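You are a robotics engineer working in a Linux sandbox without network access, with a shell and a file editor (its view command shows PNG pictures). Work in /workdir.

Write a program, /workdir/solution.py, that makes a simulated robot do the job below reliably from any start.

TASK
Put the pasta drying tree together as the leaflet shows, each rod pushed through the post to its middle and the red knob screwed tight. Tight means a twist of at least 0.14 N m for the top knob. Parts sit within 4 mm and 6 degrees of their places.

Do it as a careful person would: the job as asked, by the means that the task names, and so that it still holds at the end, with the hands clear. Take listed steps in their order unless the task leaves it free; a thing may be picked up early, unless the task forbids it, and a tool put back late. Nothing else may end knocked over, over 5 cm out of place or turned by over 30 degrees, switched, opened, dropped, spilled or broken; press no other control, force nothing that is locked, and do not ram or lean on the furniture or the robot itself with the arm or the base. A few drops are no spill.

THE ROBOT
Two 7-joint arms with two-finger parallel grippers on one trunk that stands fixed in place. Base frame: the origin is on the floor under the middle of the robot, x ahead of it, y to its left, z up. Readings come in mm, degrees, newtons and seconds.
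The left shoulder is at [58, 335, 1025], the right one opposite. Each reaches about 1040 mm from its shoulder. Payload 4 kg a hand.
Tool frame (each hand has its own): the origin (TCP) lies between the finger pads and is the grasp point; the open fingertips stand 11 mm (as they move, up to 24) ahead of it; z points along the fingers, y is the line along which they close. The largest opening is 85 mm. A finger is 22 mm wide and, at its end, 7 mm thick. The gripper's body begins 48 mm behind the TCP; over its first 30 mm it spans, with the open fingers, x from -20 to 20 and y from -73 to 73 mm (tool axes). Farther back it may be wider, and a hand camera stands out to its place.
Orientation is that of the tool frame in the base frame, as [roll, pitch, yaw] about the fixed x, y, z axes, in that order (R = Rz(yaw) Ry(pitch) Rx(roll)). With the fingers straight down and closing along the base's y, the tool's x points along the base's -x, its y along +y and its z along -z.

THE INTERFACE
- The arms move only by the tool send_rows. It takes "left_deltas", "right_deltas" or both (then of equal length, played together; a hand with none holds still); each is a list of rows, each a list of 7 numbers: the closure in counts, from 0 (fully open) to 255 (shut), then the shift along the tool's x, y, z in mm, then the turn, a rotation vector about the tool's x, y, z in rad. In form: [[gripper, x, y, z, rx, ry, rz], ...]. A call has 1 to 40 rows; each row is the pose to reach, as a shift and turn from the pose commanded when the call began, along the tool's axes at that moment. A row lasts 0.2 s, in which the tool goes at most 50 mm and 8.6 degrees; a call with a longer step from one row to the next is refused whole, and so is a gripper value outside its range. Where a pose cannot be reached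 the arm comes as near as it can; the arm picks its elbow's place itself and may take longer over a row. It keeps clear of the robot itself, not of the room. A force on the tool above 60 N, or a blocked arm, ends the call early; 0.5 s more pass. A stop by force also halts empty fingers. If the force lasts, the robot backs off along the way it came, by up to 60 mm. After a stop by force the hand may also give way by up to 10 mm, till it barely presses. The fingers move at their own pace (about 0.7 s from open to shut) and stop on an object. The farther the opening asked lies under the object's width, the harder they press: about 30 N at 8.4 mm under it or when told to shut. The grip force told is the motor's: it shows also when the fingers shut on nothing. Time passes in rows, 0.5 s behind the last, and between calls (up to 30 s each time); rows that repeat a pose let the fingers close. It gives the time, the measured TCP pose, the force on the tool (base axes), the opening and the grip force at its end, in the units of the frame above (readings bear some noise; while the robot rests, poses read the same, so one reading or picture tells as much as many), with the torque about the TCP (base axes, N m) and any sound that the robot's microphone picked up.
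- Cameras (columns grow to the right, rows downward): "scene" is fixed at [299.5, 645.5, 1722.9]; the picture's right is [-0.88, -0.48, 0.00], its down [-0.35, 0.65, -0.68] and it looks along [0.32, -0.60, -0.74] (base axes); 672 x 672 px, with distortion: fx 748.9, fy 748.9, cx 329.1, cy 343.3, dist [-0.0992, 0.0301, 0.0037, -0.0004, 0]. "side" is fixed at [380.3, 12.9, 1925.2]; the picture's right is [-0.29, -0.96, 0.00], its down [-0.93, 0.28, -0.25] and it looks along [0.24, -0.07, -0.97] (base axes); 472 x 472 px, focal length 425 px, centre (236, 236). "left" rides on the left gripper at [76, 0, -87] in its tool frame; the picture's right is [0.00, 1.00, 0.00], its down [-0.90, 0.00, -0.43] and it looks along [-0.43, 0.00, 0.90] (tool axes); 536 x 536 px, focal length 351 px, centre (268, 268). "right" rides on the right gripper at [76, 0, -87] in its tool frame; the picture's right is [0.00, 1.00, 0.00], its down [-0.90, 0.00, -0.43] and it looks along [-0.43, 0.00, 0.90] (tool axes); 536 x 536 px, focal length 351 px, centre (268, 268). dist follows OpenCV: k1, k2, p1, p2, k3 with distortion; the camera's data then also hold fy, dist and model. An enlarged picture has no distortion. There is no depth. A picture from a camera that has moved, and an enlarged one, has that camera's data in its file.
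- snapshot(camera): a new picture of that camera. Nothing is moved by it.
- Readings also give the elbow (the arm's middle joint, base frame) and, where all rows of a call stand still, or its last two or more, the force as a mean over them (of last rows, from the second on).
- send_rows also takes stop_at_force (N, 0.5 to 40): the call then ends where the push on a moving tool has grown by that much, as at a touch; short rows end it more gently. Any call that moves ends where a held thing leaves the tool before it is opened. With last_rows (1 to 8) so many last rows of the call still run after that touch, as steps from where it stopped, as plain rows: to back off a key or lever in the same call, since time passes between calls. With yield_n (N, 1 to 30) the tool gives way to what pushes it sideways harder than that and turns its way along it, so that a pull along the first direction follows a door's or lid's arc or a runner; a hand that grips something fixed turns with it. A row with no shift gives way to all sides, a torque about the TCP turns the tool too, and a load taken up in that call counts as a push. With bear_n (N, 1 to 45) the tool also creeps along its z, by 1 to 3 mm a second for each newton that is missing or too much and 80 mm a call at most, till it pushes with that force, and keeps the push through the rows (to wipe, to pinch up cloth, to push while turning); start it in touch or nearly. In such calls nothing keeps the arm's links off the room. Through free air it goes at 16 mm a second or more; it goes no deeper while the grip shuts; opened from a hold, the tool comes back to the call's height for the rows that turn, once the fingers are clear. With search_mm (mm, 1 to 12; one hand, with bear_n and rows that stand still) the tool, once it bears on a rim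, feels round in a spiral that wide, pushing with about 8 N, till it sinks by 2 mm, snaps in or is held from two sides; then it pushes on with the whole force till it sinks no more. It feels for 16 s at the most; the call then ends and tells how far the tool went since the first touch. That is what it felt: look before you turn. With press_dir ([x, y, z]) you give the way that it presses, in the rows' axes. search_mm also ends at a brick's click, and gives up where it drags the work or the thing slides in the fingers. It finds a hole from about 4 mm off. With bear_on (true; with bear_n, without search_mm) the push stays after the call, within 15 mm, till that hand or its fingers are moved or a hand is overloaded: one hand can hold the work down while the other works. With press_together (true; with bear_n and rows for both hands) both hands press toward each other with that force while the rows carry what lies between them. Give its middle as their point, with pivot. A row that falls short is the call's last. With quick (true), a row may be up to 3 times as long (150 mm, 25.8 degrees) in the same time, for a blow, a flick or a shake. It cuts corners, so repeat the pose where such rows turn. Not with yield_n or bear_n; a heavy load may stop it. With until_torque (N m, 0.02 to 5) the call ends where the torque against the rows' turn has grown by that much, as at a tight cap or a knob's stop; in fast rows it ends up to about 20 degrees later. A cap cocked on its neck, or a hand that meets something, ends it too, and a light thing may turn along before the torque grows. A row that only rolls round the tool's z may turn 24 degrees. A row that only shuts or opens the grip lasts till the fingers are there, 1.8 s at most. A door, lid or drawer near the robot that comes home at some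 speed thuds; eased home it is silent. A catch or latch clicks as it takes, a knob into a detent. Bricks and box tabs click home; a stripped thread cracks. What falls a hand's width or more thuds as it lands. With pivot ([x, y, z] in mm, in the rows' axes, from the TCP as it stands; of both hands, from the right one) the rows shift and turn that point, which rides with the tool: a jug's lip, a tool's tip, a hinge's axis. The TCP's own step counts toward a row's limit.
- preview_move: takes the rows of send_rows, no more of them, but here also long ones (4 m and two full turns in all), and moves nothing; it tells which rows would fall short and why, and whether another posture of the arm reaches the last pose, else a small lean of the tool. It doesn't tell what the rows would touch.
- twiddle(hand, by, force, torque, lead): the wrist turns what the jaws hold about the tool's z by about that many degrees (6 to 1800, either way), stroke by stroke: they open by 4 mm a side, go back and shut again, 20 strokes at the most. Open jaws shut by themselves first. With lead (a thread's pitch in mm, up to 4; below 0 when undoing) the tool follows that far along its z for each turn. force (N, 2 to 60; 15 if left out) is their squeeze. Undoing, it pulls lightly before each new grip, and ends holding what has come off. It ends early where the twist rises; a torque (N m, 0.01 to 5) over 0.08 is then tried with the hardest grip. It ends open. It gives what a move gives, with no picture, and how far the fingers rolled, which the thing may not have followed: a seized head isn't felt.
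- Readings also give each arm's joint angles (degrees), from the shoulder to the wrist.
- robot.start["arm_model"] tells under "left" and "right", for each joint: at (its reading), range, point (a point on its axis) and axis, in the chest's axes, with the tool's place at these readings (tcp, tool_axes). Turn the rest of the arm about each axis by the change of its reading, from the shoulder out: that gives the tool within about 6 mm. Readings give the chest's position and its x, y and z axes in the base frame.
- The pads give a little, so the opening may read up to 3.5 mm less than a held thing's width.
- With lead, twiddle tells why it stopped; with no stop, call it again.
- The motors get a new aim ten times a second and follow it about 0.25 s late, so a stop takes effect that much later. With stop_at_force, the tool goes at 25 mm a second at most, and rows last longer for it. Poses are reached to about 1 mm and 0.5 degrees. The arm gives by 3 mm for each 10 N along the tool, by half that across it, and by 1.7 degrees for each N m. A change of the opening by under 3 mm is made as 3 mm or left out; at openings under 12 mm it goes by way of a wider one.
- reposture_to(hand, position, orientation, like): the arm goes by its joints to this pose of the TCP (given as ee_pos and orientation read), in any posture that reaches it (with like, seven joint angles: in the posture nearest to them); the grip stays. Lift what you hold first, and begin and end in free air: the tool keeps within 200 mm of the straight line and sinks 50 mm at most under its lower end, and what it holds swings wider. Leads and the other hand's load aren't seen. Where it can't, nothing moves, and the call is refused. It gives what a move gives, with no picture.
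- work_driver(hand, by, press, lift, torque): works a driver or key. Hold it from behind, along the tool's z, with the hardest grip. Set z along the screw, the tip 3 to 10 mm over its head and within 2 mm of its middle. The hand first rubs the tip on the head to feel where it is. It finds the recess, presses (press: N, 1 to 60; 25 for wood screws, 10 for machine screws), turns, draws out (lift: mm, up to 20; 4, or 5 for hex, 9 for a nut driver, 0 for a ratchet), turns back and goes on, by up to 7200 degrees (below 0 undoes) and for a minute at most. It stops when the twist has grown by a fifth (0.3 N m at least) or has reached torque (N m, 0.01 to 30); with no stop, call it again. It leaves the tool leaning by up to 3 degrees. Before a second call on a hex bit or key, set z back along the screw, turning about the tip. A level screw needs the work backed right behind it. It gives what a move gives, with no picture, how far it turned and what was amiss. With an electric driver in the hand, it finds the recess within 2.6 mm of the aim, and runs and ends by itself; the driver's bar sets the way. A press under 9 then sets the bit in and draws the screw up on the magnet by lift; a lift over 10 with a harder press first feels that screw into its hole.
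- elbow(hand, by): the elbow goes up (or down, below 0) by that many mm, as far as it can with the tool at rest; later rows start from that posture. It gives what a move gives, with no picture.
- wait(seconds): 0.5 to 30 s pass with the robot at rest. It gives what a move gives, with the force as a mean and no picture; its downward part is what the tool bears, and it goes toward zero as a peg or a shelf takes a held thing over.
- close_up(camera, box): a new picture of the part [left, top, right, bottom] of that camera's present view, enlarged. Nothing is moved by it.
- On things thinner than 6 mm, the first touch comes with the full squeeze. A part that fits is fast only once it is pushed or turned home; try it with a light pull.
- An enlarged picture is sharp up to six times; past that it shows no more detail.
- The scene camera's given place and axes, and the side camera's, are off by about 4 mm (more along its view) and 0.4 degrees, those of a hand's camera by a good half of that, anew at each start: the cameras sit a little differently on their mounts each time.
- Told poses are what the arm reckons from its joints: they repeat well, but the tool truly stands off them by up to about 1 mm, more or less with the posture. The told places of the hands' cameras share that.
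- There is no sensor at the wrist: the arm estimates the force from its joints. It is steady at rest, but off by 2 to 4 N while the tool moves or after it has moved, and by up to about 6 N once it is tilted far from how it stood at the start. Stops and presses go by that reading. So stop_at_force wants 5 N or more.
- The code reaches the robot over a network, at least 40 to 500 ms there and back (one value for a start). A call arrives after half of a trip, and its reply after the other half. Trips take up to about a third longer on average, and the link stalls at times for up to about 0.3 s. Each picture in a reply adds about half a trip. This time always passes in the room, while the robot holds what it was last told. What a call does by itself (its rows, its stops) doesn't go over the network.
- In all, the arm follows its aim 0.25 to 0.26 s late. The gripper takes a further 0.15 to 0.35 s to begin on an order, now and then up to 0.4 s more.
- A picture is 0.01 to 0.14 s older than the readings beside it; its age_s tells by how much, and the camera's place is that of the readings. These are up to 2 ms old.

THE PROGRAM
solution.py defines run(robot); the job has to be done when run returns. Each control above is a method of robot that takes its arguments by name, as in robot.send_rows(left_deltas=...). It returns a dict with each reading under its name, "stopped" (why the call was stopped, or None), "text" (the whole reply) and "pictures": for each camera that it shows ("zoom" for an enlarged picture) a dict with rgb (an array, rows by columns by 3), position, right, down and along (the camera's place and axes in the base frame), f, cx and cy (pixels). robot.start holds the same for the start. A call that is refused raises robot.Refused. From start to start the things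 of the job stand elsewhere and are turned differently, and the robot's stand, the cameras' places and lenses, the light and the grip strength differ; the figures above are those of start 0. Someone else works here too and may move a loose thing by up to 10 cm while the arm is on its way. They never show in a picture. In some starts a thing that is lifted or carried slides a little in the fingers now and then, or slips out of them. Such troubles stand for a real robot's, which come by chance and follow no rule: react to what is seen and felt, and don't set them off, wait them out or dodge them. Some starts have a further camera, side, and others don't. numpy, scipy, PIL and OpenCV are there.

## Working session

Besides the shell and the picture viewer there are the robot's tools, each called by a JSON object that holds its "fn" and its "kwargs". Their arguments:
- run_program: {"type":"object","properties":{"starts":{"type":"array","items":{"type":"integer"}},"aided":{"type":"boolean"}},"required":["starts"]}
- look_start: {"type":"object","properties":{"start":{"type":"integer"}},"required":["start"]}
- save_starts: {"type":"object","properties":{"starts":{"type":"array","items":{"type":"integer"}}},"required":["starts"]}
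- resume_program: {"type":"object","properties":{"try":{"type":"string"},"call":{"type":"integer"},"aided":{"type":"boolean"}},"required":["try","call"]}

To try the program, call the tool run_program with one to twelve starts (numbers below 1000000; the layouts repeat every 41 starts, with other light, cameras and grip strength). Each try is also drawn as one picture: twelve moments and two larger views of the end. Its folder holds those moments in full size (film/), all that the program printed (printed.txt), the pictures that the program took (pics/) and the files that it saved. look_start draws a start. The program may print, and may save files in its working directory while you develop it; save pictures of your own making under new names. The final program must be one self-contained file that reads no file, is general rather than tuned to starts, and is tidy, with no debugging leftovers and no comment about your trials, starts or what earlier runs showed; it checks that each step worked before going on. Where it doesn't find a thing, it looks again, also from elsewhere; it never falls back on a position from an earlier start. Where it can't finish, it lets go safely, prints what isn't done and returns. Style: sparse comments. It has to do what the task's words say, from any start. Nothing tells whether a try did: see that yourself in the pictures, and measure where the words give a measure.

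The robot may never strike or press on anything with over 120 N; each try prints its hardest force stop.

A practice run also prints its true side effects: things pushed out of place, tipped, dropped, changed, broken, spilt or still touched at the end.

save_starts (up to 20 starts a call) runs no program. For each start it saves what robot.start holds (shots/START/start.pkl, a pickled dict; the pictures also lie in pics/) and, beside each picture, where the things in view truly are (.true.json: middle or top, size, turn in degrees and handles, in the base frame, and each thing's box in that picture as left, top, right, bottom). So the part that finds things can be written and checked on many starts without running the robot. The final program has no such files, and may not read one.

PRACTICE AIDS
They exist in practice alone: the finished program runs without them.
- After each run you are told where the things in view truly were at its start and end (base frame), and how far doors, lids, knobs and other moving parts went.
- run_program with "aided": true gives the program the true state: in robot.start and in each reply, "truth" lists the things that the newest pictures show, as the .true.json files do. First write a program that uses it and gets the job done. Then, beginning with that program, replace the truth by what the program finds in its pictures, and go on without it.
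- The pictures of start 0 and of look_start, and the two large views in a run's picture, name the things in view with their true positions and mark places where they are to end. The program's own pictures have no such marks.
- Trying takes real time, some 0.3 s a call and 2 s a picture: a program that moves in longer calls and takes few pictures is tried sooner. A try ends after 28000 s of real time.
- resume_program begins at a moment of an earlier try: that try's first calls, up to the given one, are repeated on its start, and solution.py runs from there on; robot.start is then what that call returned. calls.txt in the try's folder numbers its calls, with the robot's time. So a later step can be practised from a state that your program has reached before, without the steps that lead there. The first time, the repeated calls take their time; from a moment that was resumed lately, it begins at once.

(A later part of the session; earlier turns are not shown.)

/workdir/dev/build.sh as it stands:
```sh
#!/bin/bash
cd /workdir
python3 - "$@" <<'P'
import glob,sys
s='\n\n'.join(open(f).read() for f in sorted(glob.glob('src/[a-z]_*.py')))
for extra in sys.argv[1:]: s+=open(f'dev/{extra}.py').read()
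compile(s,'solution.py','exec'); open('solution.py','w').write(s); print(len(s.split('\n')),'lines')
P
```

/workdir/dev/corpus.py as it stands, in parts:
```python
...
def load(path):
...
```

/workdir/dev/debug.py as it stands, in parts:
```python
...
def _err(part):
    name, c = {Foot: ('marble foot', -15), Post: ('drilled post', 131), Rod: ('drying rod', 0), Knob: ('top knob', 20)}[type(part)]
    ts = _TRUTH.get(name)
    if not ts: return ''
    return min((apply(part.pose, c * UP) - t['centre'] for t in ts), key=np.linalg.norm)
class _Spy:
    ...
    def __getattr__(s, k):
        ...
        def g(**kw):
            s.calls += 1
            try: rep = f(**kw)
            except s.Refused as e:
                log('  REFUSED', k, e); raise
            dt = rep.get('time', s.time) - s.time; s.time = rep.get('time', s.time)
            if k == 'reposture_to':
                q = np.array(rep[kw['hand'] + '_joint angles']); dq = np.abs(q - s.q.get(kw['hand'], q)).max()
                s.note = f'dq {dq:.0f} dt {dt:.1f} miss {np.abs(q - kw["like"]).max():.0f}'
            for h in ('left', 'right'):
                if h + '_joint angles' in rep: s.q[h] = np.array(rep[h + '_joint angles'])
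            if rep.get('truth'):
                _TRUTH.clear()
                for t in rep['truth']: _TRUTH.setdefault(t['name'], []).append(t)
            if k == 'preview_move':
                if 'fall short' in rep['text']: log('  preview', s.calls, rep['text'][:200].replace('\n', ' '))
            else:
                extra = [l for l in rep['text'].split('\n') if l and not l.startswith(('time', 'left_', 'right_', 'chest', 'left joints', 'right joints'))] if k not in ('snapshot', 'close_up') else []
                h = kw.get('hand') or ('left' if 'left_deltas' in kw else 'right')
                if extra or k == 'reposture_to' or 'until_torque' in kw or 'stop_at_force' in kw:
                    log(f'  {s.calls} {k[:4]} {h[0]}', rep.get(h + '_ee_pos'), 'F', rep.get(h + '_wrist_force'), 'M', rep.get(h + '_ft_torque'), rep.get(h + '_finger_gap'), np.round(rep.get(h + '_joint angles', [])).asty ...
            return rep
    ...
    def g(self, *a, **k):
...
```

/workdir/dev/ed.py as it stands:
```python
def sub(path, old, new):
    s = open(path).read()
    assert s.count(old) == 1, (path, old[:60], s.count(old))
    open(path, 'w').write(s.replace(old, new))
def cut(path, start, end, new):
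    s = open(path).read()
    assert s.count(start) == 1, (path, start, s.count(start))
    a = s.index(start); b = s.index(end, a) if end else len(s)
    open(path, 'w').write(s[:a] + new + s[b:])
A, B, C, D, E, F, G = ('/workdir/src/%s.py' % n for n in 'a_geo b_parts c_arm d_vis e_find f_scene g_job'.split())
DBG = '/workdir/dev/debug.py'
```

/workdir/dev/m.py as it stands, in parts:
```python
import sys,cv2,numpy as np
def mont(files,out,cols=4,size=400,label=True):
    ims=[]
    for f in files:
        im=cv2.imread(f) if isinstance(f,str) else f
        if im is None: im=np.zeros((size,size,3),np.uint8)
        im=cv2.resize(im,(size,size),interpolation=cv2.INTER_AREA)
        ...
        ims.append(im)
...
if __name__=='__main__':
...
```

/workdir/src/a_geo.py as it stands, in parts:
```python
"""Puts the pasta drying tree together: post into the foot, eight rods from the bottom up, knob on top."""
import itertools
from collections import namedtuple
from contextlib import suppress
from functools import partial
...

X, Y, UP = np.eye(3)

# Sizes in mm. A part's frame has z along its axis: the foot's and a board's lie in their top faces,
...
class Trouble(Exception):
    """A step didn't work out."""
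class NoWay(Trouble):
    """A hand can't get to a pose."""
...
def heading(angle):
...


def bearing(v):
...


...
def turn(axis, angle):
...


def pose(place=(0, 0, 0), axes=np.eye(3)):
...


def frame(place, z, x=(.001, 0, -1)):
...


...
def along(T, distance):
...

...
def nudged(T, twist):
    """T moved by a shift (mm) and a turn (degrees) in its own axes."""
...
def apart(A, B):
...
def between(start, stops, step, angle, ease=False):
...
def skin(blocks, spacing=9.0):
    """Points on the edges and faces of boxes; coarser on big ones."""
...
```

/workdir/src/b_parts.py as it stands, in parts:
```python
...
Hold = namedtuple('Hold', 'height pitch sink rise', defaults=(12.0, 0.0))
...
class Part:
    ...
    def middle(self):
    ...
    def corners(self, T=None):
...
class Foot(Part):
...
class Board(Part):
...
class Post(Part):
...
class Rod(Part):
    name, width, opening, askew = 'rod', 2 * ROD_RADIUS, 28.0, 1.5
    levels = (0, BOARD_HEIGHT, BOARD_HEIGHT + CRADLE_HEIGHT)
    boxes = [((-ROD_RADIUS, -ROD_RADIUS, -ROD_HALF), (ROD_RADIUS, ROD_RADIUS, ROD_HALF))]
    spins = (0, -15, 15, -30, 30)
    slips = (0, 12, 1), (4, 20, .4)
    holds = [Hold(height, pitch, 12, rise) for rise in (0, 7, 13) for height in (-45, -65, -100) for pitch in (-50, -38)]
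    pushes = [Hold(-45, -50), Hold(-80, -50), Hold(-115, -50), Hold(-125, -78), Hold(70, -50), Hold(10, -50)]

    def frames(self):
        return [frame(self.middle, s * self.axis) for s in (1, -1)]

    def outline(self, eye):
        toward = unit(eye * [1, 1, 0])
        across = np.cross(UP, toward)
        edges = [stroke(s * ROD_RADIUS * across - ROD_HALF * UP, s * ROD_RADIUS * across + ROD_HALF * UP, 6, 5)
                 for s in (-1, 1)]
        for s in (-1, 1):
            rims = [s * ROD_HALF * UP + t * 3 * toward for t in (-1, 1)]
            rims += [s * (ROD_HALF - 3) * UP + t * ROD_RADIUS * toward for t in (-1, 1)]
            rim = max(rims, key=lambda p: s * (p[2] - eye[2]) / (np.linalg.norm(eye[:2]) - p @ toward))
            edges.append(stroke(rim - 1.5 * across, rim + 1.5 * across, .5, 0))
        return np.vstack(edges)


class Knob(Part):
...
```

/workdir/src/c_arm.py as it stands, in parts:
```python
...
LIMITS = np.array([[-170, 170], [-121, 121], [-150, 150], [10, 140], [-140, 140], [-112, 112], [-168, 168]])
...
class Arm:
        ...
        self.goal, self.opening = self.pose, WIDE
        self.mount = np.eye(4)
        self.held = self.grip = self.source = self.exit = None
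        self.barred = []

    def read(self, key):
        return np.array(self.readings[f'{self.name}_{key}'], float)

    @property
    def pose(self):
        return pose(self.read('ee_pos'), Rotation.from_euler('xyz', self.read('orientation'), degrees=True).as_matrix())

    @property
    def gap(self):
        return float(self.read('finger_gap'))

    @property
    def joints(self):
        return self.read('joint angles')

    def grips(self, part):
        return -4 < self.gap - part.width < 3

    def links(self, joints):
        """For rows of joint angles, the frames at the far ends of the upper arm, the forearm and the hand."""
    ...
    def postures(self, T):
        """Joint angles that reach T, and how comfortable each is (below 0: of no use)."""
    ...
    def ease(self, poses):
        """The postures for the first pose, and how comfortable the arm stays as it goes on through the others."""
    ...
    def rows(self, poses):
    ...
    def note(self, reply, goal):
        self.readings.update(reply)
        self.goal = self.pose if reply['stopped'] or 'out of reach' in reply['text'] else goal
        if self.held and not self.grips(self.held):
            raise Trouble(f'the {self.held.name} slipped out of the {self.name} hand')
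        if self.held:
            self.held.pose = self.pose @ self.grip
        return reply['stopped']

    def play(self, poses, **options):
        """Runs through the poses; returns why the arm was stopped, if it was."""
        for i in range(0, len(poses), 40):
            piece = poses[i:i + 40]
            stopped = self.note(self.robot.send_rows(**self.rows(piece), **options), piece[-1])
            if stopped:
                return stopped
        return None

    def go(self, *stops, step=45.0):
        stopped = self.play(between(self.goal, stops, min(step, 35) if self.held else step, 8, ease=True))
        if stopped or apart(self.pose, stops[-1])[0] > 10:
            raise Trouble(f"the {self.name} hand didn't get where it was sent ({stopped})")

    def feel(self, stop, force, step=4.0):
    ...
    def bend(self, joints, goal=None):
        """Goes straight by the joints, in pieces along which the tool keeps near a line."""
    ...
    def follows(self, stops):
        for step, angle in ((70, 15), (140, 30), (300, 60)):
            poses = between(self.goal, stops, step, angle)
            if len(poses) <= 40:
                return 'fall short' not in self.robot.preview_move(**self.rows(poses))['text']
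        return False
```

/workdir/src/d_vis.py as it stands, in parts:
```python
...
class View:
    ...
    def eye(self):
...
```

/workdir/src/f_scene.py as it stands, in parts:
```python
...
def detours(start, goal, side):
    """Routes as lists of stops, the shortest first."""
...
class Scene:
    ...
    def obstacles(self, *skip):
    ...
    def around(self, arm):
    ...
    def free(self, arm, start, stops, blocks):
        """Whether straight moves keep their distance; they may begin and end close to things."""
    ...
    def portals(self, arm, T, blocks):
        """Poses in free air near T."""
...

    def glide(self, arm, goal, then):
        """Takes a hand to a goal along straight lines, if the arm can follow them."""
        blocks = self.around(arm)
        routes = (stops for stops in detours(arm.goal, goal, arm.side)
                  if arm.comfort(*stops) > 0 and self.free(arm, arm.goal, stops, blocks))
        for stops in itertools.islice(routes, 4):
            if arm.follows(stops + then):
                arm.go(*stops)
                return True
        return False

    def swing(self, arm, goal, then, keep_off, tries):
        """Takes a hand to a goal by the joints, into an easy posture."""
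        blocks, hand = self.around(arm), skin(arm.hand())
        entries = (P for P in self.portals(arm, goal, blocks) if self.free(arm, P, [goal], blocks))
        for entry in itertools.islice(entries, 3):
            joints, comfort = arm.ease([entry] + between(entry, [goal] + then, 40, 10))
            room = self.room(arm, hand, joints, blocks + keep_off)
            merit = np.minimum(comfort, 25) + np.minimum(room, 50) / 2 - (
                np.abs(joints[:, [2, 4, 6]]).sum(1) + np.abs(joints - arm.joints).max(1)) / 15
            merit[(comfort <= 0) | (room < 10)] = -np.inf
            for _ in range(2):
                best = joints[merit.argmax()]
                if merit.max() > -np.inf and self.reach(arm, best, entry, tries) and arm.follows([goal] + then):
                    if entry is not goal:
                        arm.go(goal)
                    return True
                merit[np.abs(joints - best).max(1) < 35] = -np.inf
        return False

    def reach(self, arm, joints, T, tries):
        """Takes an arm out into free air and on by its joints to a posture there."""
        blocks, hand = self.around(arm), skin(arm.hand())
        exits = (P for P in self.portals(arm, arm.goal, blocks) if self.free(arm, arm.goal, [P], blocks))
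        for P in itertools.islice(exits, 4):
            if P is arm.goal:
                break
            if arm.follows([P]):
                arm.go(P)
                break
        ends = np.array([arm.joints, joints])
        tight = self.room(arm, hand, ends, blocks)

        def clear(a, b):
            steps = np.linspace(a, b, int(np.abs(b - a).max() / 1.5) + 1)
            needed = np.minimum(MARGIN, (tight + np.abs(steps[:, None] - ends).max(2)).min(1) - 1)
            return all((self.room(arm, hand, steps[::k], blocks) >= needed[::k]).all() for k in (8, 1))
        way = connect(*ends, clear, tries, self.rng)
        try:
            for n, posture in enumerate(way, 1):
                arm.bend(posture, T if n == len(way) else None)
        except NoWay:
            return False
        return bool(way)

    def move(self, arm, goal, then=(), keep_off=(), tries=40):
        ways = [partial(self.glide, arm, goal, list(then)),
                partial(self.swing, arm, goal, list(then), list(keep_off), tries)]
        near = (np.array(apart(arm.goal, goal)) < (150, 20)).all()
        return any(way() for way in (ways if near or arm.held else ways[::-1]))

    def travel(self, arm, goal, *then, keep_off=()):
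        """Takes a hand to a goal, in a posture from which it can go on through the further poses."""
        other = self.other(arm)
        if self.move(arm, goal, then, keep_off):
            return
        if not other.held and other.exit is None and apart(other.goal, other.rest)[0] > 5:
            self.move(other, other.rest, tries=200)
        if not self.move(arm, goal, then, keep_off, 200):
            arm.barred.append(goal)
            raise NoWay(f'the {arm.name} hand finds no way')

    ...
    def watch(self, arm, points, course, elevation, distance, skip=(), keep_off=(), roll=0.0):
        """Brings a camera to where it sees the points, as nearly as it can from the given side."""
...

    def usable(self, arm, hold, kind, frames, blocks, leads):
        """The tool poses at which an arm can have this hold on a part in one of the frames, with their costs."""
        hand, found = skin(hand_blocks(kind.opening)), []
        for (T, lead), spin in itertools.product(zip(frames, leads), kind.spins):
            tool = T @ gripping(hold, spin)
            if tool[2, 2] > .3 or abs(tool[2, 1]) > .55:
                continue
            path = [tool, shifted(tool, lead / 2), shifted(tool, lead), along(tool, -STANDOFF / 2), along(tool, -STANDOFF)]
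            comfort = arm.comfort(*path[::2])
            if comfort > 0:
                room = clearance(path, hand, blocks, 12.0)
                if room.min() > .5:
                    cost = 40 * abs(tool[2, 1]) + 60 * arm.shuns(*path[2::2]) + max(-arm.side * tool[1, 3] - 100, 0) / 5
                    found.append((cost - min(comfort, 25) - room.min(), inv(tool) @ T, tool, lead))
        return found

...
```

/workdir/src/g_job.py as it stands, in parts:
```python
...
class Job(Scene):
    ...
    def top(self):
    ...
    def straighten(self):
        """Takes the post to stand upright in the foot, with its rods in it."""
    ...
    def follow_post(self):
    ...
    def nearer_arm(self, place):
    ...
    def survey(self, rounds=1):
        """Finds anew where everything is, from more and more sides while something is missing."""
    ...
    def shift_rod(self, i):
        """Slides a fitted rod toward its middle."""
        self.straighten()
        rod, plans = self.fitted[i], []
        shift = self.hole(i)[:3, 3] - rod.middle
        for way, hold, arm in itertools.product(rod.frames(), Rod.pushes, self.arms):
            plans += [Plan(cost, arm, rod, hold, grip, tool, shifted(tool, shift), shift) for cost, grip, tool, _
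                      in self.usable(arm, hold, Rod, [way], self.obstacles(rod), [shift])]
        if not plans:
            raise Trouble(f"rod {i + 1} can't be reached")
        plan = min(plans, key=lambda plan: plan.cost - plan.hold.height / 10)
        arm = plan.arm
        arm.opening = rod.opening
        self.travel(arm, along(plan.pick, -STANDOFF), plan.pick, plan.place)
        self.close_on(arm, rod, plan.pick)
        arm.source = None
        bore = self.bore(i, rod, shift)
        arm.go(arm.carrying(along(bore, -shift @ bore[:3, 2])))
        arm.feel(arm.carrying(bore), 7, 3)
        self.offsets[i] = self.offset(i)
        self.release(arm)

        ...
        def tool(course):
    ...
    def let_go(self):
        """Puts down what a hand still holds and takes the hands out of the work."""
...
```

```bash
cd /workdir/dev && cat > t_fake.py <<'E'
"""Motion planning alone, with a kinematic stand-in for the robot and the true places."""
from off import *
import pickle, collections
class Fake:
    class Refused(Exception): pass
    def __init__(s, n):
        s.start = pickle.load(open(f'/workdir/shots/{n}/start.pkl', 'rb')); s.r = dict(s.start); s.t = 0; s.n = collections.Counter()
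        s.arms = {k: Arm(s, k, s.r) for k in ('left', 'right')}; s.q = {k: a.joints for k, a in s.arms.items()}; s.T = {k: a.pose for k, a in s.arms.items()}
        s.worst = 99
    def out(s, k, text=''):
        T = s.T[k]; s.r.update({f'{k}_ee_pos': T[:3, 3], f'{k}_orientation': Rotation.from_matrix(T[:3, :3]).as_euler('xyz', degrees=True), f'{k}_joint angles': s.q[k],
            f'{k}_elbow': s.arms[k].links(s.q[k][None])[0][0, :3, 3], 'text': text, 'stopped': None}); return dict(s.r)
    def follow(s, kw):
        k = 'left' if 'left_deltas' in kw else 'right'; q, T0, a = s.q[k], s.T[k], s.arms[k]; last = T0
        for row in kw[k + '_deltas']:
            T = nudged(T0, np.r_[row[1:4], np.degrees(row[4:])])
            for P in between(last, [T], 25, 5):
                J, c = a.postures(P); i = np.linalg.norm(J - q, axis=1).argmin()
                if c[i] < -5 or np.abs(J[i] - q).max() > 60: return k, q, last, True
                q = J[i]
            last = T
        return k, q, last, False
    def preview_move(s, **kw):
        s.n['preview'] += 1; return dict(text='fall short' if s.follow(kw)[3] else '')
    def send_rows(s, **kw):
        k, s.q[k], s.T[k], short = s.follow(kw); s.n['rows'] += 1; rows = kw[k + '_deltas']; s.t += .7 + .2 * len(rows); s.n['short'] += short
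        s.r[k + '_finger_gap'] = s.width if rows[-1][0] == 255 else (255 - rows[-1][0]) / 3
        return s.out(k, 'out of reach' * short)
    def reposture_to(s, hand, position, orientation, like):
        s.n['bend'] += 1; s.t += .8 + np.abs(s.q[hand] - like).max() / 20; s.q[hand] = np.array(like)
        s.T[hand] = pose(position, Rotation.from_euler('xyz', orientation, degrees=True).as_matrix()); return s.out(hand)
def world(n, rng):
    ts = json.load(open(f'/workdir/shots/{n}/pics/000_scene.true.json'))['things']; g = lambda k: [t for t in ts if k in t['name']]
    f = g('foot')[0]; foot = Foot(pose((*f['centre'][:2], 770), turn(UP, f['yaw'] if rng is None else rng.uniform(0, 90))))
    boards = []
    for t in g('board'):
        T = pose((*t['centre'][:2], 750), turn(UP, t['yaw'] + 90)); boards.append(Board(frame(T[:3, 3], UP, np.sign(T[:3, 1] @ (T[:3, 3] - foot.middle)) * T[:3, 0])))
    rods = [Rod(frame(t['centre'], heading(t['yaw'] + 90))) for t in g('drying rod')]
    t = g('drilled')[0]; post = Post(along(frame(t['centre'], heading(t['yaw'] + 90)), -131))
    t = g('knob')[0]; knob = Knob(along(frame(t['centre'], turn(UP, t['yaw']) @ turn(X, t['tilt']) @ UP), -20))
    return foot, boards, rods, post, knob
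class J(Job):
    def look(s, *a, **k): return None
    def identify(s, views):
        s.post, s.knob = s.post or s.W[3], s.knob or s.W[4]; s.loose = [r for r in s.W[2] if r not in s.fitted]
        if not hasattr(s, 'kseen'):
            s.kseen = 1; place = s.knob.middle; near = s.nearer_arm(place)
            for sw in (45, -45, 0): s.watch(near, s.knob.corners(), bearing(place - near.shoulder) + sw, 38, 270, s.boards + [s.knob])
        return True
    def gauge(s, *a): pass
    def unmoved(s, *a): return True
    def notice_post(s, v): s.standing = True; s.follow_post(); s.straighten(); return True
    def measure_rods(s, arm, idx, reach=0):
        for i in idx: s.offsets[i] = 3.0 if i in s.jog else 0.0; s.jog.discard(i)
    def knob_gap(s, arm): s.knob.pose = frame(s.top() + 2 * UP, UP); s.kg = getattr(s, 'kg', 1.6) / 2; return s.kg
    def foot_turned(s, arm): return True
    def close_on(s, arm, part, *a): s.robot.width = part.width; return Job.close_on(s, arm, part, *a)
    def screw_knob(s): s.robot.width = 36; Job.screw_knob(s)
    def check_rods(s): s.jog = {0, 1, 6, 7}; Job.check_rods(s)
    def move(s, arm, *a, **k):
        t = time.process_time(); r = Job.move(s, arm, *a, **k); s.robot.n['nomove'] += not r; s.robot.worst = min(s.robot.worst, (175 - np.abs(arm.joints[[0, 2, 4, 6]])).min())
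        return r
refit = lambda *a: [1]
calibrate = lambda *a: None
for n in map(int, sys.argv[2:]):
    rng = np.random.default_rng([n, int(sys.argv[1])]) if int(sys.argv[1]) else None
    r = Fake(n); job = J(r); job.W = world(n, rng); job.jog = set(); t0 = time.process_time()
    find_foot = lambda v: job.W[0]; find_boards = lambda v, f: job.W[1]
    steps = [job.prepare, job.ready_knob, job.stand_post] + [partial(job.fit_rod, i) for i in range(8)] + [job.fit_knob, job.check_rods, job.clear_hands]
    notes = []
    for k, step in enumerate(steps):
        for attempt in range(3):
            try:
                if attempt: job.let_go(); job.survey()
                step(); break
            except Trouble as e: notes.append(f'{k}: {e}')
        else: notes.append('FAILED'); break
    print(n, job.foot.middle[:2], round(bearing(job.foot.pose[:3, 0]) % 90), f't {r.t:.0f} cpu {time.process_time() - t0:.0f}', dict(r.n), notes, flush=True)
E
(timeout 550 python3 t_fake.py 0 0 1 2 3 4 5 6 7 8 9 > /tmp/f1.txt 2>&1 & timeout 550 python3 t_fake.py 0 10 11 12 13 14 15 16 17 18 19 > /tmp/f2.txt 2>&1; wait); cat /tmp/f1.txt /tmp/f2.txt | cut -c1-400
```

```text
Traceback (most recent call last):
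  File "/workdir/dev/t_fake.py", line 75, in <module>
    step(); break
    ~~~~^^
  File "/workdir/src/g_job.py", line 77, in prepare
    self.foot = find_foot(views)
                ~~~~~~~~~^^^^^^^
  File "/workdir/src/e_find.py", line 74, in find_foot
    for _, T in scan(view, TABLE + FOOT_HEIGHT, range(0, 90, 10), foot_response, 2, (60, 60), 90):
                ~~~~^^^^^^^^^^^^^^^^^^^^^^^^^^^^^^^^^^^^^^^^^^^^^^^^^^^^^^^^^^^^^^^^^^^^^^^^^^^^^
  File "/workdir/src/e_find.py", line 13, in scan
    sight = view.ray(np.array([.5, .3]) * view.size)
            ^^^^^^^^
AttributeError: 'NoneType' object has no attribute 'ray'
Traceback (most recent call last):
  File "/workdir/dev/t_fake.py", line 75, in <module>
    step(); break
    ~~~~^^
  File "/workdir/src/g_job.py", line 77, in prepare
    self.foot = find_foot(views)
                ~~~~~~~~~^^^^^^^
  File "/workdir/src/e_find.py", line 74, in find_foot
    for _, T in scan(view, TABLE + FOOT_HEIGHT, range(0, 90, 10), foot_response, 2, (60, 60), 90):
                ~~~~^^^^^^^^^^^^^^^^^^^^^^^^^^^^^^^^^^^^^^^^^^^^^^^^^^^^^^^^^^^^^^^^^^^^^^^^^^^^^
  File "/workdir/src/e_find.py", line 13, in scan
    sight = view.ray(np.array([.5, .3]) * view.size)
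            ^^^^^^^^
AttributeError: 'NoneType' object has no attribute 'ray'
```

```bash
cd /workdir/dev && sed -i 's/^refit = lambda/import off\noff.refit = lambda/; s/^calibrate = lambda/off.calibrate = lambda/; s/find_foot = lambda v: job.W\[0\]; find_boards =/off.find_foot = lambda v: job.W[0]; off.find_boards =/' t_fake.py && export OMP_NUM_THREADS=1 OPENBLAS_NUM_THREADS=1 && (timeout 550 python3 t_fake.py 0 0 1 2 3 4 5 6 7 8 9 > /tmp/f1.txt 2>&1 & timeout 550 python3 t_fake.py 0 10 11 12 13 14 15 16 17 18 19 > /tmp/f2.txt 2>&1; wait); cat /tmp/f1.txt /tmp/f2.txt | cut -c1-400
```

```text
/workdir/src/c_arm.py:152: UserWarning: Gimbal lock detected. Setting third angle to zero since it is not possible to uniquely determine all angles.
  stopped = self.note(self.robot.send_rows(**self.rows(piece), **options), piece[-1])
0 [676. -66.] 89 t 788 cpu 18 {'bend': 144, 'preview': 100, 'nomove': 4, 'rows': 147, 'short': 2} ["4: the left hand didn't get where it was sent (None)", "4: the left hand didn't get where it was sent (None)", "12: rod 1 can't be reached", "12: rod 1 can't be reached", "12: rod 1 can't be reached", 'FAILED']
/workdir/src/f_scene.py:121: UserWarning: Gimbal lock detected. Setting third angle to zero since it is not possible to uniquely determine all angles.
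  if merit.max() > -np.inf and self.reach(arm, best, entry, tries) and arm.follows([goal] + then):
/workdir/src/c_arm.py:180: UserWarning: Gimbal lock detected. Setting third angle to zero since it is not possible to uniquely determine all angles.
  reply = self.robot.reposture_to(
1 [735. -43.] 10 t 769 cpu 14 {'bend': 139, 'preview': 91, 'nomove': 1, 'rows': 141, 'short': 3} ["3: the right hand didn't get where it was sent (None)", "6: the left hand didn't get where it was sent (None)", "9: the right hand didn't get where it was sent (None)", "12: rod 1 can't be reached", "12: rod 1 can't be reached", "12: rod 1 can't be reached", 'FAILED']
2 [731. -10.] 58 t 217 cpu 3 {'bend': 48, 'preview': 34, 'nomove': 1, 'rows': 23, 'short': 3} ["2: the left hand didn't get where it was sent (None)", "2: the left hand didn't get where it was sent (None)", "2: the left hand didn't get where it was sent (None)", 'FAILED']
3 [711.  64.] 9 t 788 cpu 14 {'bend': 132, 'preview': 94, 'nomove': 3, 'rows': 157, 'short': 9} ["6: rod 4 doesn't go into the post", "9: the left hand didn't get where it was sent (None)", "12: rod 1 can't be reached", "12: rod 1 can't be reached", "12: rod 1 can't be reached", 'FAILED']
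4 [ 787. -152.] 67 t 684 cpu 16 {'bend': 105, 'preview': 83, 'nomove': 6, 'rows': 161, 'short': 0} []
5 [689. -41.] 18 t 716 cpu 13 {'bend': 126, 'preview': 80, 'nomove': 2, 'rows': 135, 'short': 3} ["7: the right hand didn't get where it was sent (None)", "12: rod 1 can't be reached", "12: rod 1 can't be reached", "12: rod 1 can't be reached", 'FAILED']
6 [693. -59.] 31 t 311 cpu 4 {'bend': 72, 'preview': 37, 'nomove': 1, 'rows': 28, 'short': 3} ["2: the left hand didn't get where it was sent (None)", "2: the left hand didn't get where it was sent (None)", "2: the left hand didn't get where it was sent (None)", 'FAILED']
7 [719.  58.] 56 t 894 cpu 14 {'bend': 157, 'preview': 91, 'nomove': 1, 'rows': 183, 'short': 9} ["3: the right hand didn't get where it was sent (None)", "6: the left hand didn't get where it was sent (None)", "8: the left hand didn't get where it was sent (None)", "10: the left hand didn't get where it was sent (None)"]
8 [664. -14.] 1 t 872 cpu 18 {'bend': 157, 'preview': 108, 'nomove': 4, 'rows': 159, 'short': 3} ["6: the left hand didn't get where it was sent (None)", "6: the left hand didn't get where it was sent (None)", "10: the right hand didn't get where it was sent (None)", "12: rod 1 can't be reached", "12: rod 1 can't be reached", "12: rod 1 can't be reached", 'FAILED']
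9 [698. -95.] 4 t 720 cpu 15 {'bend': 127, 'preview': 91, 'nomove': 1, 'rows': 137, 'short': 2} ["4: the left hand didn't get where it was sent (None)", "12: rod 1 can't be reached", "12: rod 1 can't be reached", "12: rod 1 can't be reached", 'FAILED']
/workdir/src/c_arm.py:152: UserWarning: Gimbal lock detected. Setting third angle to zero since it is not possible to uniquely determine all angles.
  stopped = self.note(self.robot.send_rows(**self.rows(piece), **options), piece[-1])
10 [714.  -6.] 44 t 869 cpu 13 {'bend': 144, 'preview': 92, 'nomove': 1, 'rows': 187, 'short': 5} ["2: the left hand didn't get where it was sent (None)", "8: the left hand didn't get where it was sent (None)", "10: the left hand didn't get where it was sent (None)", "12: the left hand didn't get where it was sent (None)"]
/workdir/src/c_arm.py:177: UserWarning: Gimbal lock detected. Setting third angle to zero since it is not possible to uniquely determine all angles.
  return self.bend(joints, goal)
/workdir/src/c_arm.py:180: UserWarning: Gimbal lock detected. Setting third angle to zero since it is not possible to uniquely determine all angles.
  reply = self.robot.reposture_to(
11 [ 652. -100.] 69 t 595 cpu 12 {'bend': 99, 'preview': 81, 'nomove': 1, 'rows': 111, 'short': 4} ["8: the left hand didn't get where it was sent (None)", "8: the left hand didn't get where it was sent (None)", "8: the left hand didn't get where it was sent (None)", 'FAILED']
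12 [735. -51.] 54 t 726 cpu 10 {'bend': 115, 'preview': 82, 'nomove': 1, 'rows': 175, 'short': 6} ["8: the left hand didn't get where it was sent (None)", "10: the left hand didn't get where it was sent (None)"]
13 [688.  61.] 14 t 818 cpu 14 {'bend': 136, 'preview': 85, 'nomove': 1, 'rows': 146, 'short': 4} ["5: the left hand didn't get where it was sent (None)", "7: the right hand didn't get where it was sent (None)", "9: the right hand didn't get where it was sent (None)", "12: rod 1 can't be reached", "12: rod 1 can't be reached", "12: rod 1 can't be reached", 'FAILED']
14 [667.  67.] 89 t 769 cpu 17 {'bend': 131, 'preview': 92, 'nomove': 3, 'rows': 138, 'short': 1} ["5: the left hand didn't get where it was sent (None)", "12: rod 1 can't be reached", "12: rod 1 can't be reached", "12: rod 1 can't be reached", 'FAILED']
15 [654. -17.] 86 t 834 cpu 19 {'bend': 144, 'preview': 88, 'nomove': 5, 'rows': 144, 'short': 1} ["8: the right hand didn't get where it was sent (None)", "12: rod 1 can't be reached", "12: rod 1 can't be reached", "12: rod 1 can't be reached", 'FAILED']
/workdir/src/f_scene.py:148: UserWarning: Gimbal lock detected. Setting third angle to zero since it is not possible to uniquely determine all angles.
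  arm.bend(posture, T if n == len(way) else None)
16 [700.  48.] 75 t 758 cpu 13 {'bend': 125, 'preview': 86, 'nomove': 2, 'rows': 163, 'short': 1} ["10: the left hand didn't get where it was sent (None)", "12: rod 2 can't be reached", "12: rod 2 can't be reached", "12: rod 2 can't be reached", 'FAILED']
17 [ 729. -111.] 21 t 521 cpu 8 {'bend': 80, 'preview': 58, 'nomove': 1, 'rows': 105, 'short': 3} ["9: the right hand didn't get where it was sent (None)", "9: the right hand didn't get where it was sent (None)", "9: the right hand didn't get where it was sent (None)", 'FAILED']
18 [686.  57.] 21 t 300 cpu 6 {'bend': 60, 'preview': 47, 'nomove': 1, 'rows': 37, 'short': 3} ["3: the right hand didn't get where it was sent (None)", "3: the right hand didn't get where it was sent (None)", "3: the right hand didn't get where it was sent (None)", 'FAILED']
19 [ 650. -146.] 62 t 263 cpu 3 {'bend': 56, 'preview': 34, 'nomove': 1, 'rows': 23, 'short': 3} ["2: the right hand didn't get where it was sent (None)", "2: the right hand didn't get where it was sent (None)", "2: the right hand didn't get where it was sent (None)", 'FAILED']
```

```bash
cd /workdir/dev && python3 - <<'P'
from ed import *
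sub(A, 'import itertools\n', 'import itertools\nimport warnings\n')
sub(A, 'X, Y, UP = np.eye(3)\n', "warnings.filterwarnings('ignore', 'Gimbal lock')\n\nX, Y, UP = np.eye(3)\n")
sub(B, "    pushes = [Hold(-45, -50), Hold(-80, -50), Hold(-115, -50), Hold(-125, -78), Hold(70, -50), Hold(10, -50)]\n",
"""    pushes = [Hold(height, -50) for height in (-45, -80, -115, 70, 10)]
    pushes += [Hold(-127, pitch) for pitch in (-78, -65, -55)] + [Hold(-110, pitch) for pitch in (-30, 0)]
""")
sub(F, 'def usable(self, arm, hold, kind, frames, blocks, leads):', 'def usable(self, arm, hold, kind, frames, blocks, leads, spins=None):')
sub(F, 'zip(frames, leads), kind.spins):', 'zip(frames, leads), spins or kind.spins):')
sub(F, 'if tool[2, 2] > .3 or abs(tool[2, 1]) > .55:', 'if tool[2, 2] > .3 or abs(tool[2, 1]) > .55 and not spins:')
sub(G, 'self.obstacles(rod), [shift])]', 'self.obstacles(rod), [shift], range(-90, 91, 15))]')
sub('t_fake.py', "J, c = a.postures(P); i = np.linalg.norm(J - q, axis=1).argmin()", "J, c = a.postures(P); i = (np.linalg.norm(J - q, axis=1) + 2 * np.maximum(10 - c, 0)).argmin()")
sub('t_fake.py', "for P in between(last, [T], 25, 5):", "for P in between(last, [T], 25, 3):")
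sub('t_fake.py', "if c[i] < -5 or np.abs(J[i] - q).max() > 60: return", "if c[i] < -5 or strict and np.abs(J[i] - q).max() > 60: return")
sub('t_fake.py', "def follow(s, kw):", "def follow(s, kw, strict=False):")
sub('t_fake.py', "s.follow(kw)[3] else", "s.follow(kw, True)[3] else")
P
export OMP_NUM_THREADS=1 OPENBLAS_NUM_THREADS=1 && (timeout 550 python3 t_fake.py 0 0 1 2 3 4 5 6 7 8 9 > /tmp/f1.txt 2>&1 & timeout 550 python3 t_fake.py 0 10 11 12 13 14 15 16 17 18 19 > /tmp/f2.txt 2>&1; wait); cat /tmp/f1.txt /tmp/f2.txt | cut -c1-300
```

```text
0 [676. -66.] 89 t 819 cpu 21 {'bend': 145, 'preview': 99, 'nomove': 5, 'rows': 175, 'short': 2} ["3: the left hand didn't get where it was sent (None)", "3: the left hand didn't get where it was sent (None)"]
1 [735. -43.] 10 t 623 cpu 13 {'bend': 90, 'preview': 64, 'nomove': 1, 'rows': 158, 'short': 0} []
2 [731. -10.] 58 t 625 cpu 11 {'bend': 92, 'preview': 65, 'nomove': 2, 'rows': 158, 'short': 0} []
3 [711.  64.] 9 t 658 cpu 12 {'bend': 100, 'preview': 66, 'nomove': 2, 'rows': 158, 'short': 0} []
4 [ 787. -152.] 67 t 683 cpu 18 {'bend': 105, 'preview': 83, 'nomove': 6, 'rows': 161, 'short': 0} []
5 [689. -41.] 18 t 683 cpu 15 {'bend': 110, 'preview': 73, 'nomove': 2, 'rows': 159, 'short': 0} []
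6 [693. -59.] 31 t 631 cpu 10 {'bend': 98, 'preview': 65, 'nomove': 1, 'rows': 158, 'short': 0} []
7 [719.  58.] 56 t 715 cpu 15 {'bend': 111, 'preview': 70, 'nomove': 1, 'rows': 169, 'short': 4} ["10: the left hand didn't get where it was sent (None)"]
8 [664. -14.] 1 t 730 cpu 20 {'bend': 127, 'preview': 78, 'nomove': 5, 'rows': 158, 'short': 0} []
9 [698. -95.] 4 t 655 cpu 16 {'bend': 103, 'preview': 75, 'nomove': 1, 'rows': 158, 'short': 0} []
10 [714.  -6.] 44 t 624 cpu 11 {'bend': 91, 'preview': 63, 'nomove': 2, 'rows': 157, 'short': 0} []
11 [ 652. -100.] 69 t 745 cpu 15 {'bend': 122, 'preview': 92, 'nomove': 1, 'rows': 172, 'short': 2} []
12 [735. -51.] 54 t 606 cpu 11 {'bend': 89, 'preview': 65, 'nomove': 2, 'rows': 158, 'short': 0} []
13 [688.  61.] 14 t 762 cpu 16 {'bend': 118, 'preview': 74, 'nomove': 2, 'rows': 168, 'short': 1} ["5: the left hand didn't get where it was sent (None)"]
14 [667.  67.] 89 t 889 cpu 21 {'bend': 141, 'preview': 97, 'nomove': 2, 'rows': 189, 'short': 4} ["3: the left hand didn't get where it was sent (None)", "5: the left hand didn't get where it was sent (None)", "7: the right hand didn't get where it was sent (None)"]
15 [654. -17.] 86 t 791 cpu 20 {'bend': 130, 'preview': 71, 'nomove': 5, 'rows': 163, 'short': 0} []
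16 [700.  48.] 75 t 672 cpu 14 {'bend': 105, 'preview': 65, 'nomove': 2, 'rows': 156, 'short': 0} []
17 [ 729. -111.] 21 t 716 cpu 13 {'bend': 108, 'preview': 71, 'nomove': 1, 'rows': 168, 'short': 4} ["9: the right hand didn't get where it was sent (None)"]
18 [686.  57.] 21 t 292 cpu 7 {'bend': 56, 'preview': 38, 'nomove': 1, 'rows': 37, 'short': 3} ["3: the right hand didn't get where it was sent (None)", "3: the right hand didn't get where it was sent (None)", "3: the right hand didn't get where it was sent (None)", 'FAILED']
19 [ 650. -146.] 62 t 697 cpu 14 {'bend': 115, 'preview': 65, 'nomove': 2, 'rows': 158, 'short': 0} []
```

```bash
cd /workdir/dev && python3 - <<'P'
from ed import *
sub('t_fake.py', "s.n['short'] += short\n", "s.n['short'] += short\n        if short: import traceback; print('   short', k, [f.name + ':' + str(f.lineno) for f in traceback.extract_stack()[1:-2]], s.q[k].round(), s.T[k][:3, 3].round(), s.T[k][:3, 2].round(2))\n")
P
export OMP_NUM_THREADS=1 OPENBLAS_NUM_THREADS=1 && (timeout 550 python3 t_fake.py 0 0 7 11 13 > /tmp/f1.txt 2>&1 & timeout 550 python3 t_fake.py 0 14 17 18 > /tmp/f2.txt 2>&1; wait); cat /tmp/f1.txt /tmp/f2.txt | cut -c1-230
```

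```text
   short left ['fit_rod:383', 'thread_rod:305', 'bring:274', 'travel:166', 'move:62', 'move:157', '<genexpr>:157', 'glide:105', 'go:158'] [ 62.  37.   0. 117. -98. -33.  45.] [431.  -9. 832.] [ 0.62 -0.02 -0.79]
   short left ['fit_rod:383', 'thread_rod:305', 'bring:274', 'travel:162', 'move:62', 'move:157', '<genexpr>:157', 'glide:105', 'go:158'] [ 66.  36.  10. 127. -78. -25.  26.] [425.  48. 823.] [ 0.61 -0.04 -0.79]
0 [676. -66.] 89 t 819 cpu 20 {'bend': 145, 'preview': 99, 'nomove': 5, 'rows': 175, 'short': 2} ["3: the left hand didn't get where it was sent (None)", "3: the left hand didn't get where it was sent (None)"]
   short left ['fit_rod:383', 'thread_rod:317', 'feel:163'] [ -13.   12.  -24.  120.  144.  -17. -124.] [532. 184. 982.] [ 0.51 -0.34 -0.79]
   short left ['fit_rod:383', 'thread_rod:317', 'feel:163'] [ -12.   13.  -24.  120.  145.  -17. -124.] [533. 183. 982.] [ 0.51 -0.34 -0.79]
   short left ['fit_rod:383', 'thread_rod:328', 'feel:163'] [ -12.   13.  -24.  120.  145.  -17. -124.] [533. 183. 982.] [ 0.51 -0.34 -0.79]
   short left ['fit_rod:383', 'thread_rod:330', 'release:281', 'leave:173', 'go:158'] [ -12.   13.  -24.  120.  145.  -17. -124.] [533. 183. 982.] [ 0.51 -0.34 -0.79]
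7 [719.  58.] 56 t 715 cpu 14 {'bend': 111, 'preview': 70, 'nomove': 1, 'rows': 169, 'short': 4} ["10: the left hand didn't get where it was sent (None)"]
   short left ['check_rods:60', 'check_rods:400', 'shift_rod:376', 'go:158'] [ 52.  42.   0. 121. -40. -41.  13.] [527. -52. 858.] [ 0.76 -0.29 -0.57]
   short left ['check_rods:60', 'check_rods:400', 'shift_rod:377', 'feel:163'] [ 52.  43.   0. 122. -39. -42.  12.] [526. -51. 857.] [ 0.77 -0.3  -0.57]
11 [ 652. -100.] 69 t 745 cpu 15 {'bend': 122, 'preview': 92, 'nomove': 1, 'rows': 172, 'short': 2} []
   short left ['fit_rod:383', 'thread_rod:305', 'bring:274', 'travel:162', 'move:62', 'move:157', '<genexpr>:157', 'glide:105', 'go:158'] [ 83.  32.  47. 119.  29.  17. -82.] [490. 110. 915.] [ 0.61  0.11 -0.79]
13 [688.  61.] 14 t 762 cpu 16 {'bend': 118, 'preview': 74, 'nomove': 2, 'rows': 168, 'short': 1} ["5: the left hand didn't get where it was sent (None)"]
   short left ['fit_rod:383', 'thread_rod:305', 'bring:274', 'travel:162', 'move:62', 'move:157', '<genexpr>:157', 'glide:105', 'go:158'] [118.  36.  82. 129. -31.  18. -20.] [380.  71. 955.] [ 0.62 -0.01 -0.79]
   short left ['fit_rod:383', 'thread_rod:305', 'bring:274', 'travel:162', 'move:62', 'move:157', '<genexpr>:157', 'glide:105', 'go:158'] [105.  33.  74. 129. -38.  12.  -7.] [429.  96. 929.] [ 0.62 -0.01 -0.79]
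   short right ['fit_rod:383', 'thread_rod:305', 'bring:274', 'travel:162', 'move:62', 'move:157', '<genexpr>:157', 'glide:105', 'go:158'] [  64.   15.   20.  105. -144.  -39.  110.] [ 507.  -59. 1025.] [ 0.62  0.   -0.79]
   short right ['let_go:532', 'set_down:284', 'feel:163'] [  35.   47.   34.  120. -145.   24.  126.] [ 621. -250.  798.] [ 0.62  0.02 -0.79]
14 [667.  67.] 89 t 889 cpu 19 {'bend': 141, 'preview': 97, 'nomove': 2, 'rows': 189, 'short': 4} ["3: the left hand didn't get where it was sent (None)", "5: the left hand didn't get where it was sent (None)", "7: the right hand 
   short right ['fit_rod:383', 'thread_rod:317', 'feel:163'] [  14.   11.    0.  127.  144.   -7. -139.] [ 518. -192.  962.] [ 0.57  0.22 -0.79]
   short right ['fit_rod:383', 'thread_rod:317', 'feel:163'] [  14.   11.    0.  126.  145.   -7. -140.] [ 520. -191.  962.] [ 0.57  0.22 -0.79]
   short right ['fit_rod:383', 'thread_rod:328', 'feel:163'] [  14.   11.    0.  126.  145.   -7. -140.] [ 520. -191.  962.] [ 0.57  0.22 -0.79]
   short right ['fit_rod:383', 'thread_rod:330', 'release:281', 'leave:173', 'go:158'] [  14.   11.    0.  126.  145.   -7. -140.] [ 520. -191.  962.] [ 0.57  0.22 -0.79]
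17 [ 729. -111.] 21 t 716 cpu 11 {'bend': 108, 'preview': 71, 'nomove': 1, 'rows': 168, 'short': 4} ["9: the right hand didn't get where it was sent (None)"]
   short right ['fit_rod:383', 'thread_rod:305', 'bring:274', 'travel:162', 'move:62', 'move:157', '<genexpr>:157', 'glide:105', 'go:158'] [ 76.  32.  46. 132.  39. -16. -62.] [463. -61. 873.] [ 0.57  0.22 -0.79]
   short right ['fit_rod:383', 'thread_rod:305', 'bring:274', 'travel:162', 'move:62', 'move:157', '<genexpr>:157', 'glide:105', 'go:158'] [ 76.  32.  46. 132.  39. -16. -62.] [463. -61. 873.] [ 0.57  0.22 -0.79]
   short right ['fit_rod:383', 'thread_rod:305', 'bring:274', 'travel:162', 'move:62', 'move:157', '<genexpr>:157', 'glide:105', 'go:158'] [ 76.  32.  46. 132.  39. -16. -62.] [463. -61. 873.] [ 0.57  0.22 -0.79]
18 [686.  57.] 21 t 292 cpu 7 {'bend': 56, 'preview': 38, 'nomove': 1, 'rows': 37, 'short': 3} ["3: the right hand didn't get where it was sent (None)", "3: the right hand didn't get where it was sent (None)", "3: the right hand d
```

```bash
cd /workdir/dev && python3 - <<'P'
from ed import *
sub(C, '''        if stopped or apart(self.pose, stops[-1])[0] > 10:
            raise Trouble(f"the {self.name} hand didn't get where it was sent ({stopped})")
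''', '''        if stopped:
            raise Trouble(f'the {self.name} hand was stopped ({stopped})')
        if (np.array(apart(self.pose, stops[-1])) > (8, 4)).any():
            raise NoWay(f"the {self.name} hand didn't get where it was sent")
''')
sub(C, '''    def grips(self, part):
''', '''    @property
    def cramped(self):
        return (np.clip(self.joints, *LIMITS.T) != self.joints).any()

    def grips(self, part):
''')
cut(F, '    def glide(self', '    def swing(self', '''    def glide(self, arm, goal, then):
        """Takes a hand to a goal along straight lines, if the arm can follow them."""
        blocks = self.around(arm)
        routes = (stops for stops in detours(arm.goal, goal, arm.side)
                  if arm.comfort(*stops) > 0 and self.free(arm, arm.goal, stops, blocks))
        with suppress(NoWay):
            for stops in itertools.islice(routes, 4):
                if arm.follows(stops + then):
                    arm.go(*stops)
                    return True
        return False

''')
cut(F, '    def swing(self', '    def reach(self', '''    def swing(self, arm, goal, then, keep_off, tries):
        """Takes a hand to a goal by the joints, into an easy posture."""
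        blocks, hand = self.around(arm), skin(arm.hand())
        entries = (P for P in self.portals(arm, goal, blocks) if self.free(arm, P, [goal], blocks))
        for entry in itertools.islice(entries, 3):
            joints, comfort = arm.ease([entry] + between(entry, [goal] + then, 40, 10))
            room = self.room(arm, hand, joints, blocks + keep_off)
            merit = np.minimum(comfort, 25) + np.minimum(room, 50) / 2 - (
                np.abs(joints[:, [2, 4, 6]]).sum(1) + np.abs(joints - arm.joints).max(1)) / 15
            merit[(comfort <= 0) | (room < 10)] = -np.inf
            for _ in range(2):
                best = joints[merit.argmax()]
                with suppress(NoWay):
                    if merit.max() > -np.inf and self.reach(arm, best, entry, tries) and arm.follows([goal] + then):
                        if entry is not goal:
                            arm.go(goal)
                        return True
                merit[np.abs(joints - best).max(1) < 35] = -np.inf
        return False

''')
sub(F, '''        try:
            for n, posture in enumerate(way, 1):
                arm.bend(posture, T if n == len(way) else None)
        except NoWay:
            return False
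''', '''        for n, posture in enumerate(way, 1):
            arm.bend(posture, T if n == len(way) else None)
''')
cut(F, '    def move(self', '    def travel(self', '''    def move(self, arm, goal, then=(), keep_off=(), tries=40):
        glide = partial(self.glide, arm, goal, list(then))
        swing = partial(self.swing, arm, goal, list(then), list(keep_off), tries)
        near = (np.array(apart(arm.goal, goal)) < (150, 20)).all()
        return (near or arm.held) and glide() and not arm.cramped or swing() or glide()

''')
sub('t_fake.py', "s.robot.n['nomove'] += not r;", "s.robot.n['nomove'] += not bool(r);")
sub('t_fake.py', "if c[i] < -5 or strict", "if c[i] < -25 or strict")
P
export OMP_NUM_THREADS=1 OPENBLAS_NUM_THREADS=1 && (timeout 550 python3 t_fake.py 1 0 1 2 3 4 5 6 7 8 9 > /tmp/f1.txt 2>&1 & timeout 550 python3 t_fake.py 1 10 11 12 13 14 15 16 17 18 19 > /tmp/f2.txt 2>&1; wait); cat /tmp/f1.txt /tmp/f2.txt | cut -c1-230; cd ..; dev/build.sh debug
```

```text
0 [676. -66.] 80 t 677 cpu 17 {'bend': 109, 'preview': 67, 'nomove': 4, 'rows': 155, 'short': 0} []
1 [735. -43.] 30 t 631 cpu 11 {'bend': 90, 'preview': 66, 'nomove': 1, 'rows': 160, 'short': 0} []
2 [731. -10.] 81 t 613 cpu 11 {'bend': 93, 'preview': 64, 'nomove': 2, 'rows': 158, 'short': 0} []
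3 [711.  64.] 23 t 656 cpu 11 {'bend': 101, 'preview': 62, 'nomove': 2, 'rows': 155, 'short': 0} []
4 [ 787. -152.] 88 t 733 cpu 22 {'bend': 117, 'preview': 76, 'nomove': 7, 'rows': 159, 'short': 0} []
5 [689. -41.] 70 t 655 cpu 12 {'bend': 101, 'preview': 64, 'nomove': 1, 'rows': 158, 'short': 0} []
   short left ['stand_post:281', 'bring:273', 'travel:161', 'move:62', 'move:156', 'glide:106', 'go:162'] [ -34.  111. -103.  118.  163.   51.  -57.] [686.  83. 940.] [ 0.8  -0.59 -0.15]
6 [693. -59.] 51 t 638 cpu 10 {'bend': 99, 'preview': 65, 'nomove': 1, 'rows': 160, 'short': 1} []
7 [719.  58.] 69 t 749 cpu 16 {'bend': 122, 'preview': 74, 'nomove': 3, 'rows': 171, 'short': 0} []
8 [664. -14.] 15 t 664 cpu 14 {'bend': 106, 'preview': 66, 'nomove': 1, 'rows': 160, 'short': 0} []
9 [698. -95.] 75 t 660 cpu 13 {'bend': 106, 'preview': 66, 'nomove': 2, 'rows': 160, 'short': 0} []
10 [714.  -6.] 14 t 648 cpu 13 {'bend': 100, 'preview': 62, 'nomove': 2, 'rows': 155, 'short': 0} []
11 [ 652. -100.] 18 t 221 cpu 30 {'bend': 54, 'preview': 32, 'nomove': 2, 'rows': 11, 'short': 0} ["3: the rod can't be taken the right way", "3: the rod can't be taken the right way", "3: the rod can't be taken the right way", 'F
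   short left ['stand_post:281', 'bring:273', 'travel:161', 'move:62', 'move:156', 'glide:106', 'go:162'] [ -10.   67.  -61.  108.  164.   54. -123.] [714.  -3. 922.] [ 0.84 -0.45 -0.31]
12 [735. -51.] 57 t 634 cpu 12 {'bend': 96, 'preview': 67, 'nomove': 2, 'rows': 159, 'short': 1} []
13 [688.  61.] 26 t 668 cpu 12 {'bend': 101, 'preview': 65, 'nomove': 1, 'rows': 159, 'short': 0} []
14 [667.  67.] 24 t 706 cpu 17 {'bend': 110, 'preview': 72, 'nomove': 3, 'rows': 162, 'short': 0} []
15 [654. -17.] 34 t 747 cpu 16 {'bend': 117, 'preview': 77, 'nomove': 1, 'rows': 170, 'short': 0} []
16 [700.  48.] 82 t 640 cpu 14 {'bend': 93, 'preview': 63, 'nomove': 2, 'rows': 156, 'short': 0} []
17 [ 729. -111.] 59 t 674 cpu 11 {'bend': 108, 'preview': 74, 'nomove': 1, 'rows': 160, 'short': 0} []
18 [686.  57.] 54 t 641 cpu 12 {'bend': 96, 'preview': 63, 'nomove': 2, 'rows': 156, 'short': 0} []
19 [ 650. -146.] 44 t 664 cpu 11 {'bend': 104, 'preview': 73, 'nomove': 1, 'rows': 160, 'short': 0} []
2021 lines
```

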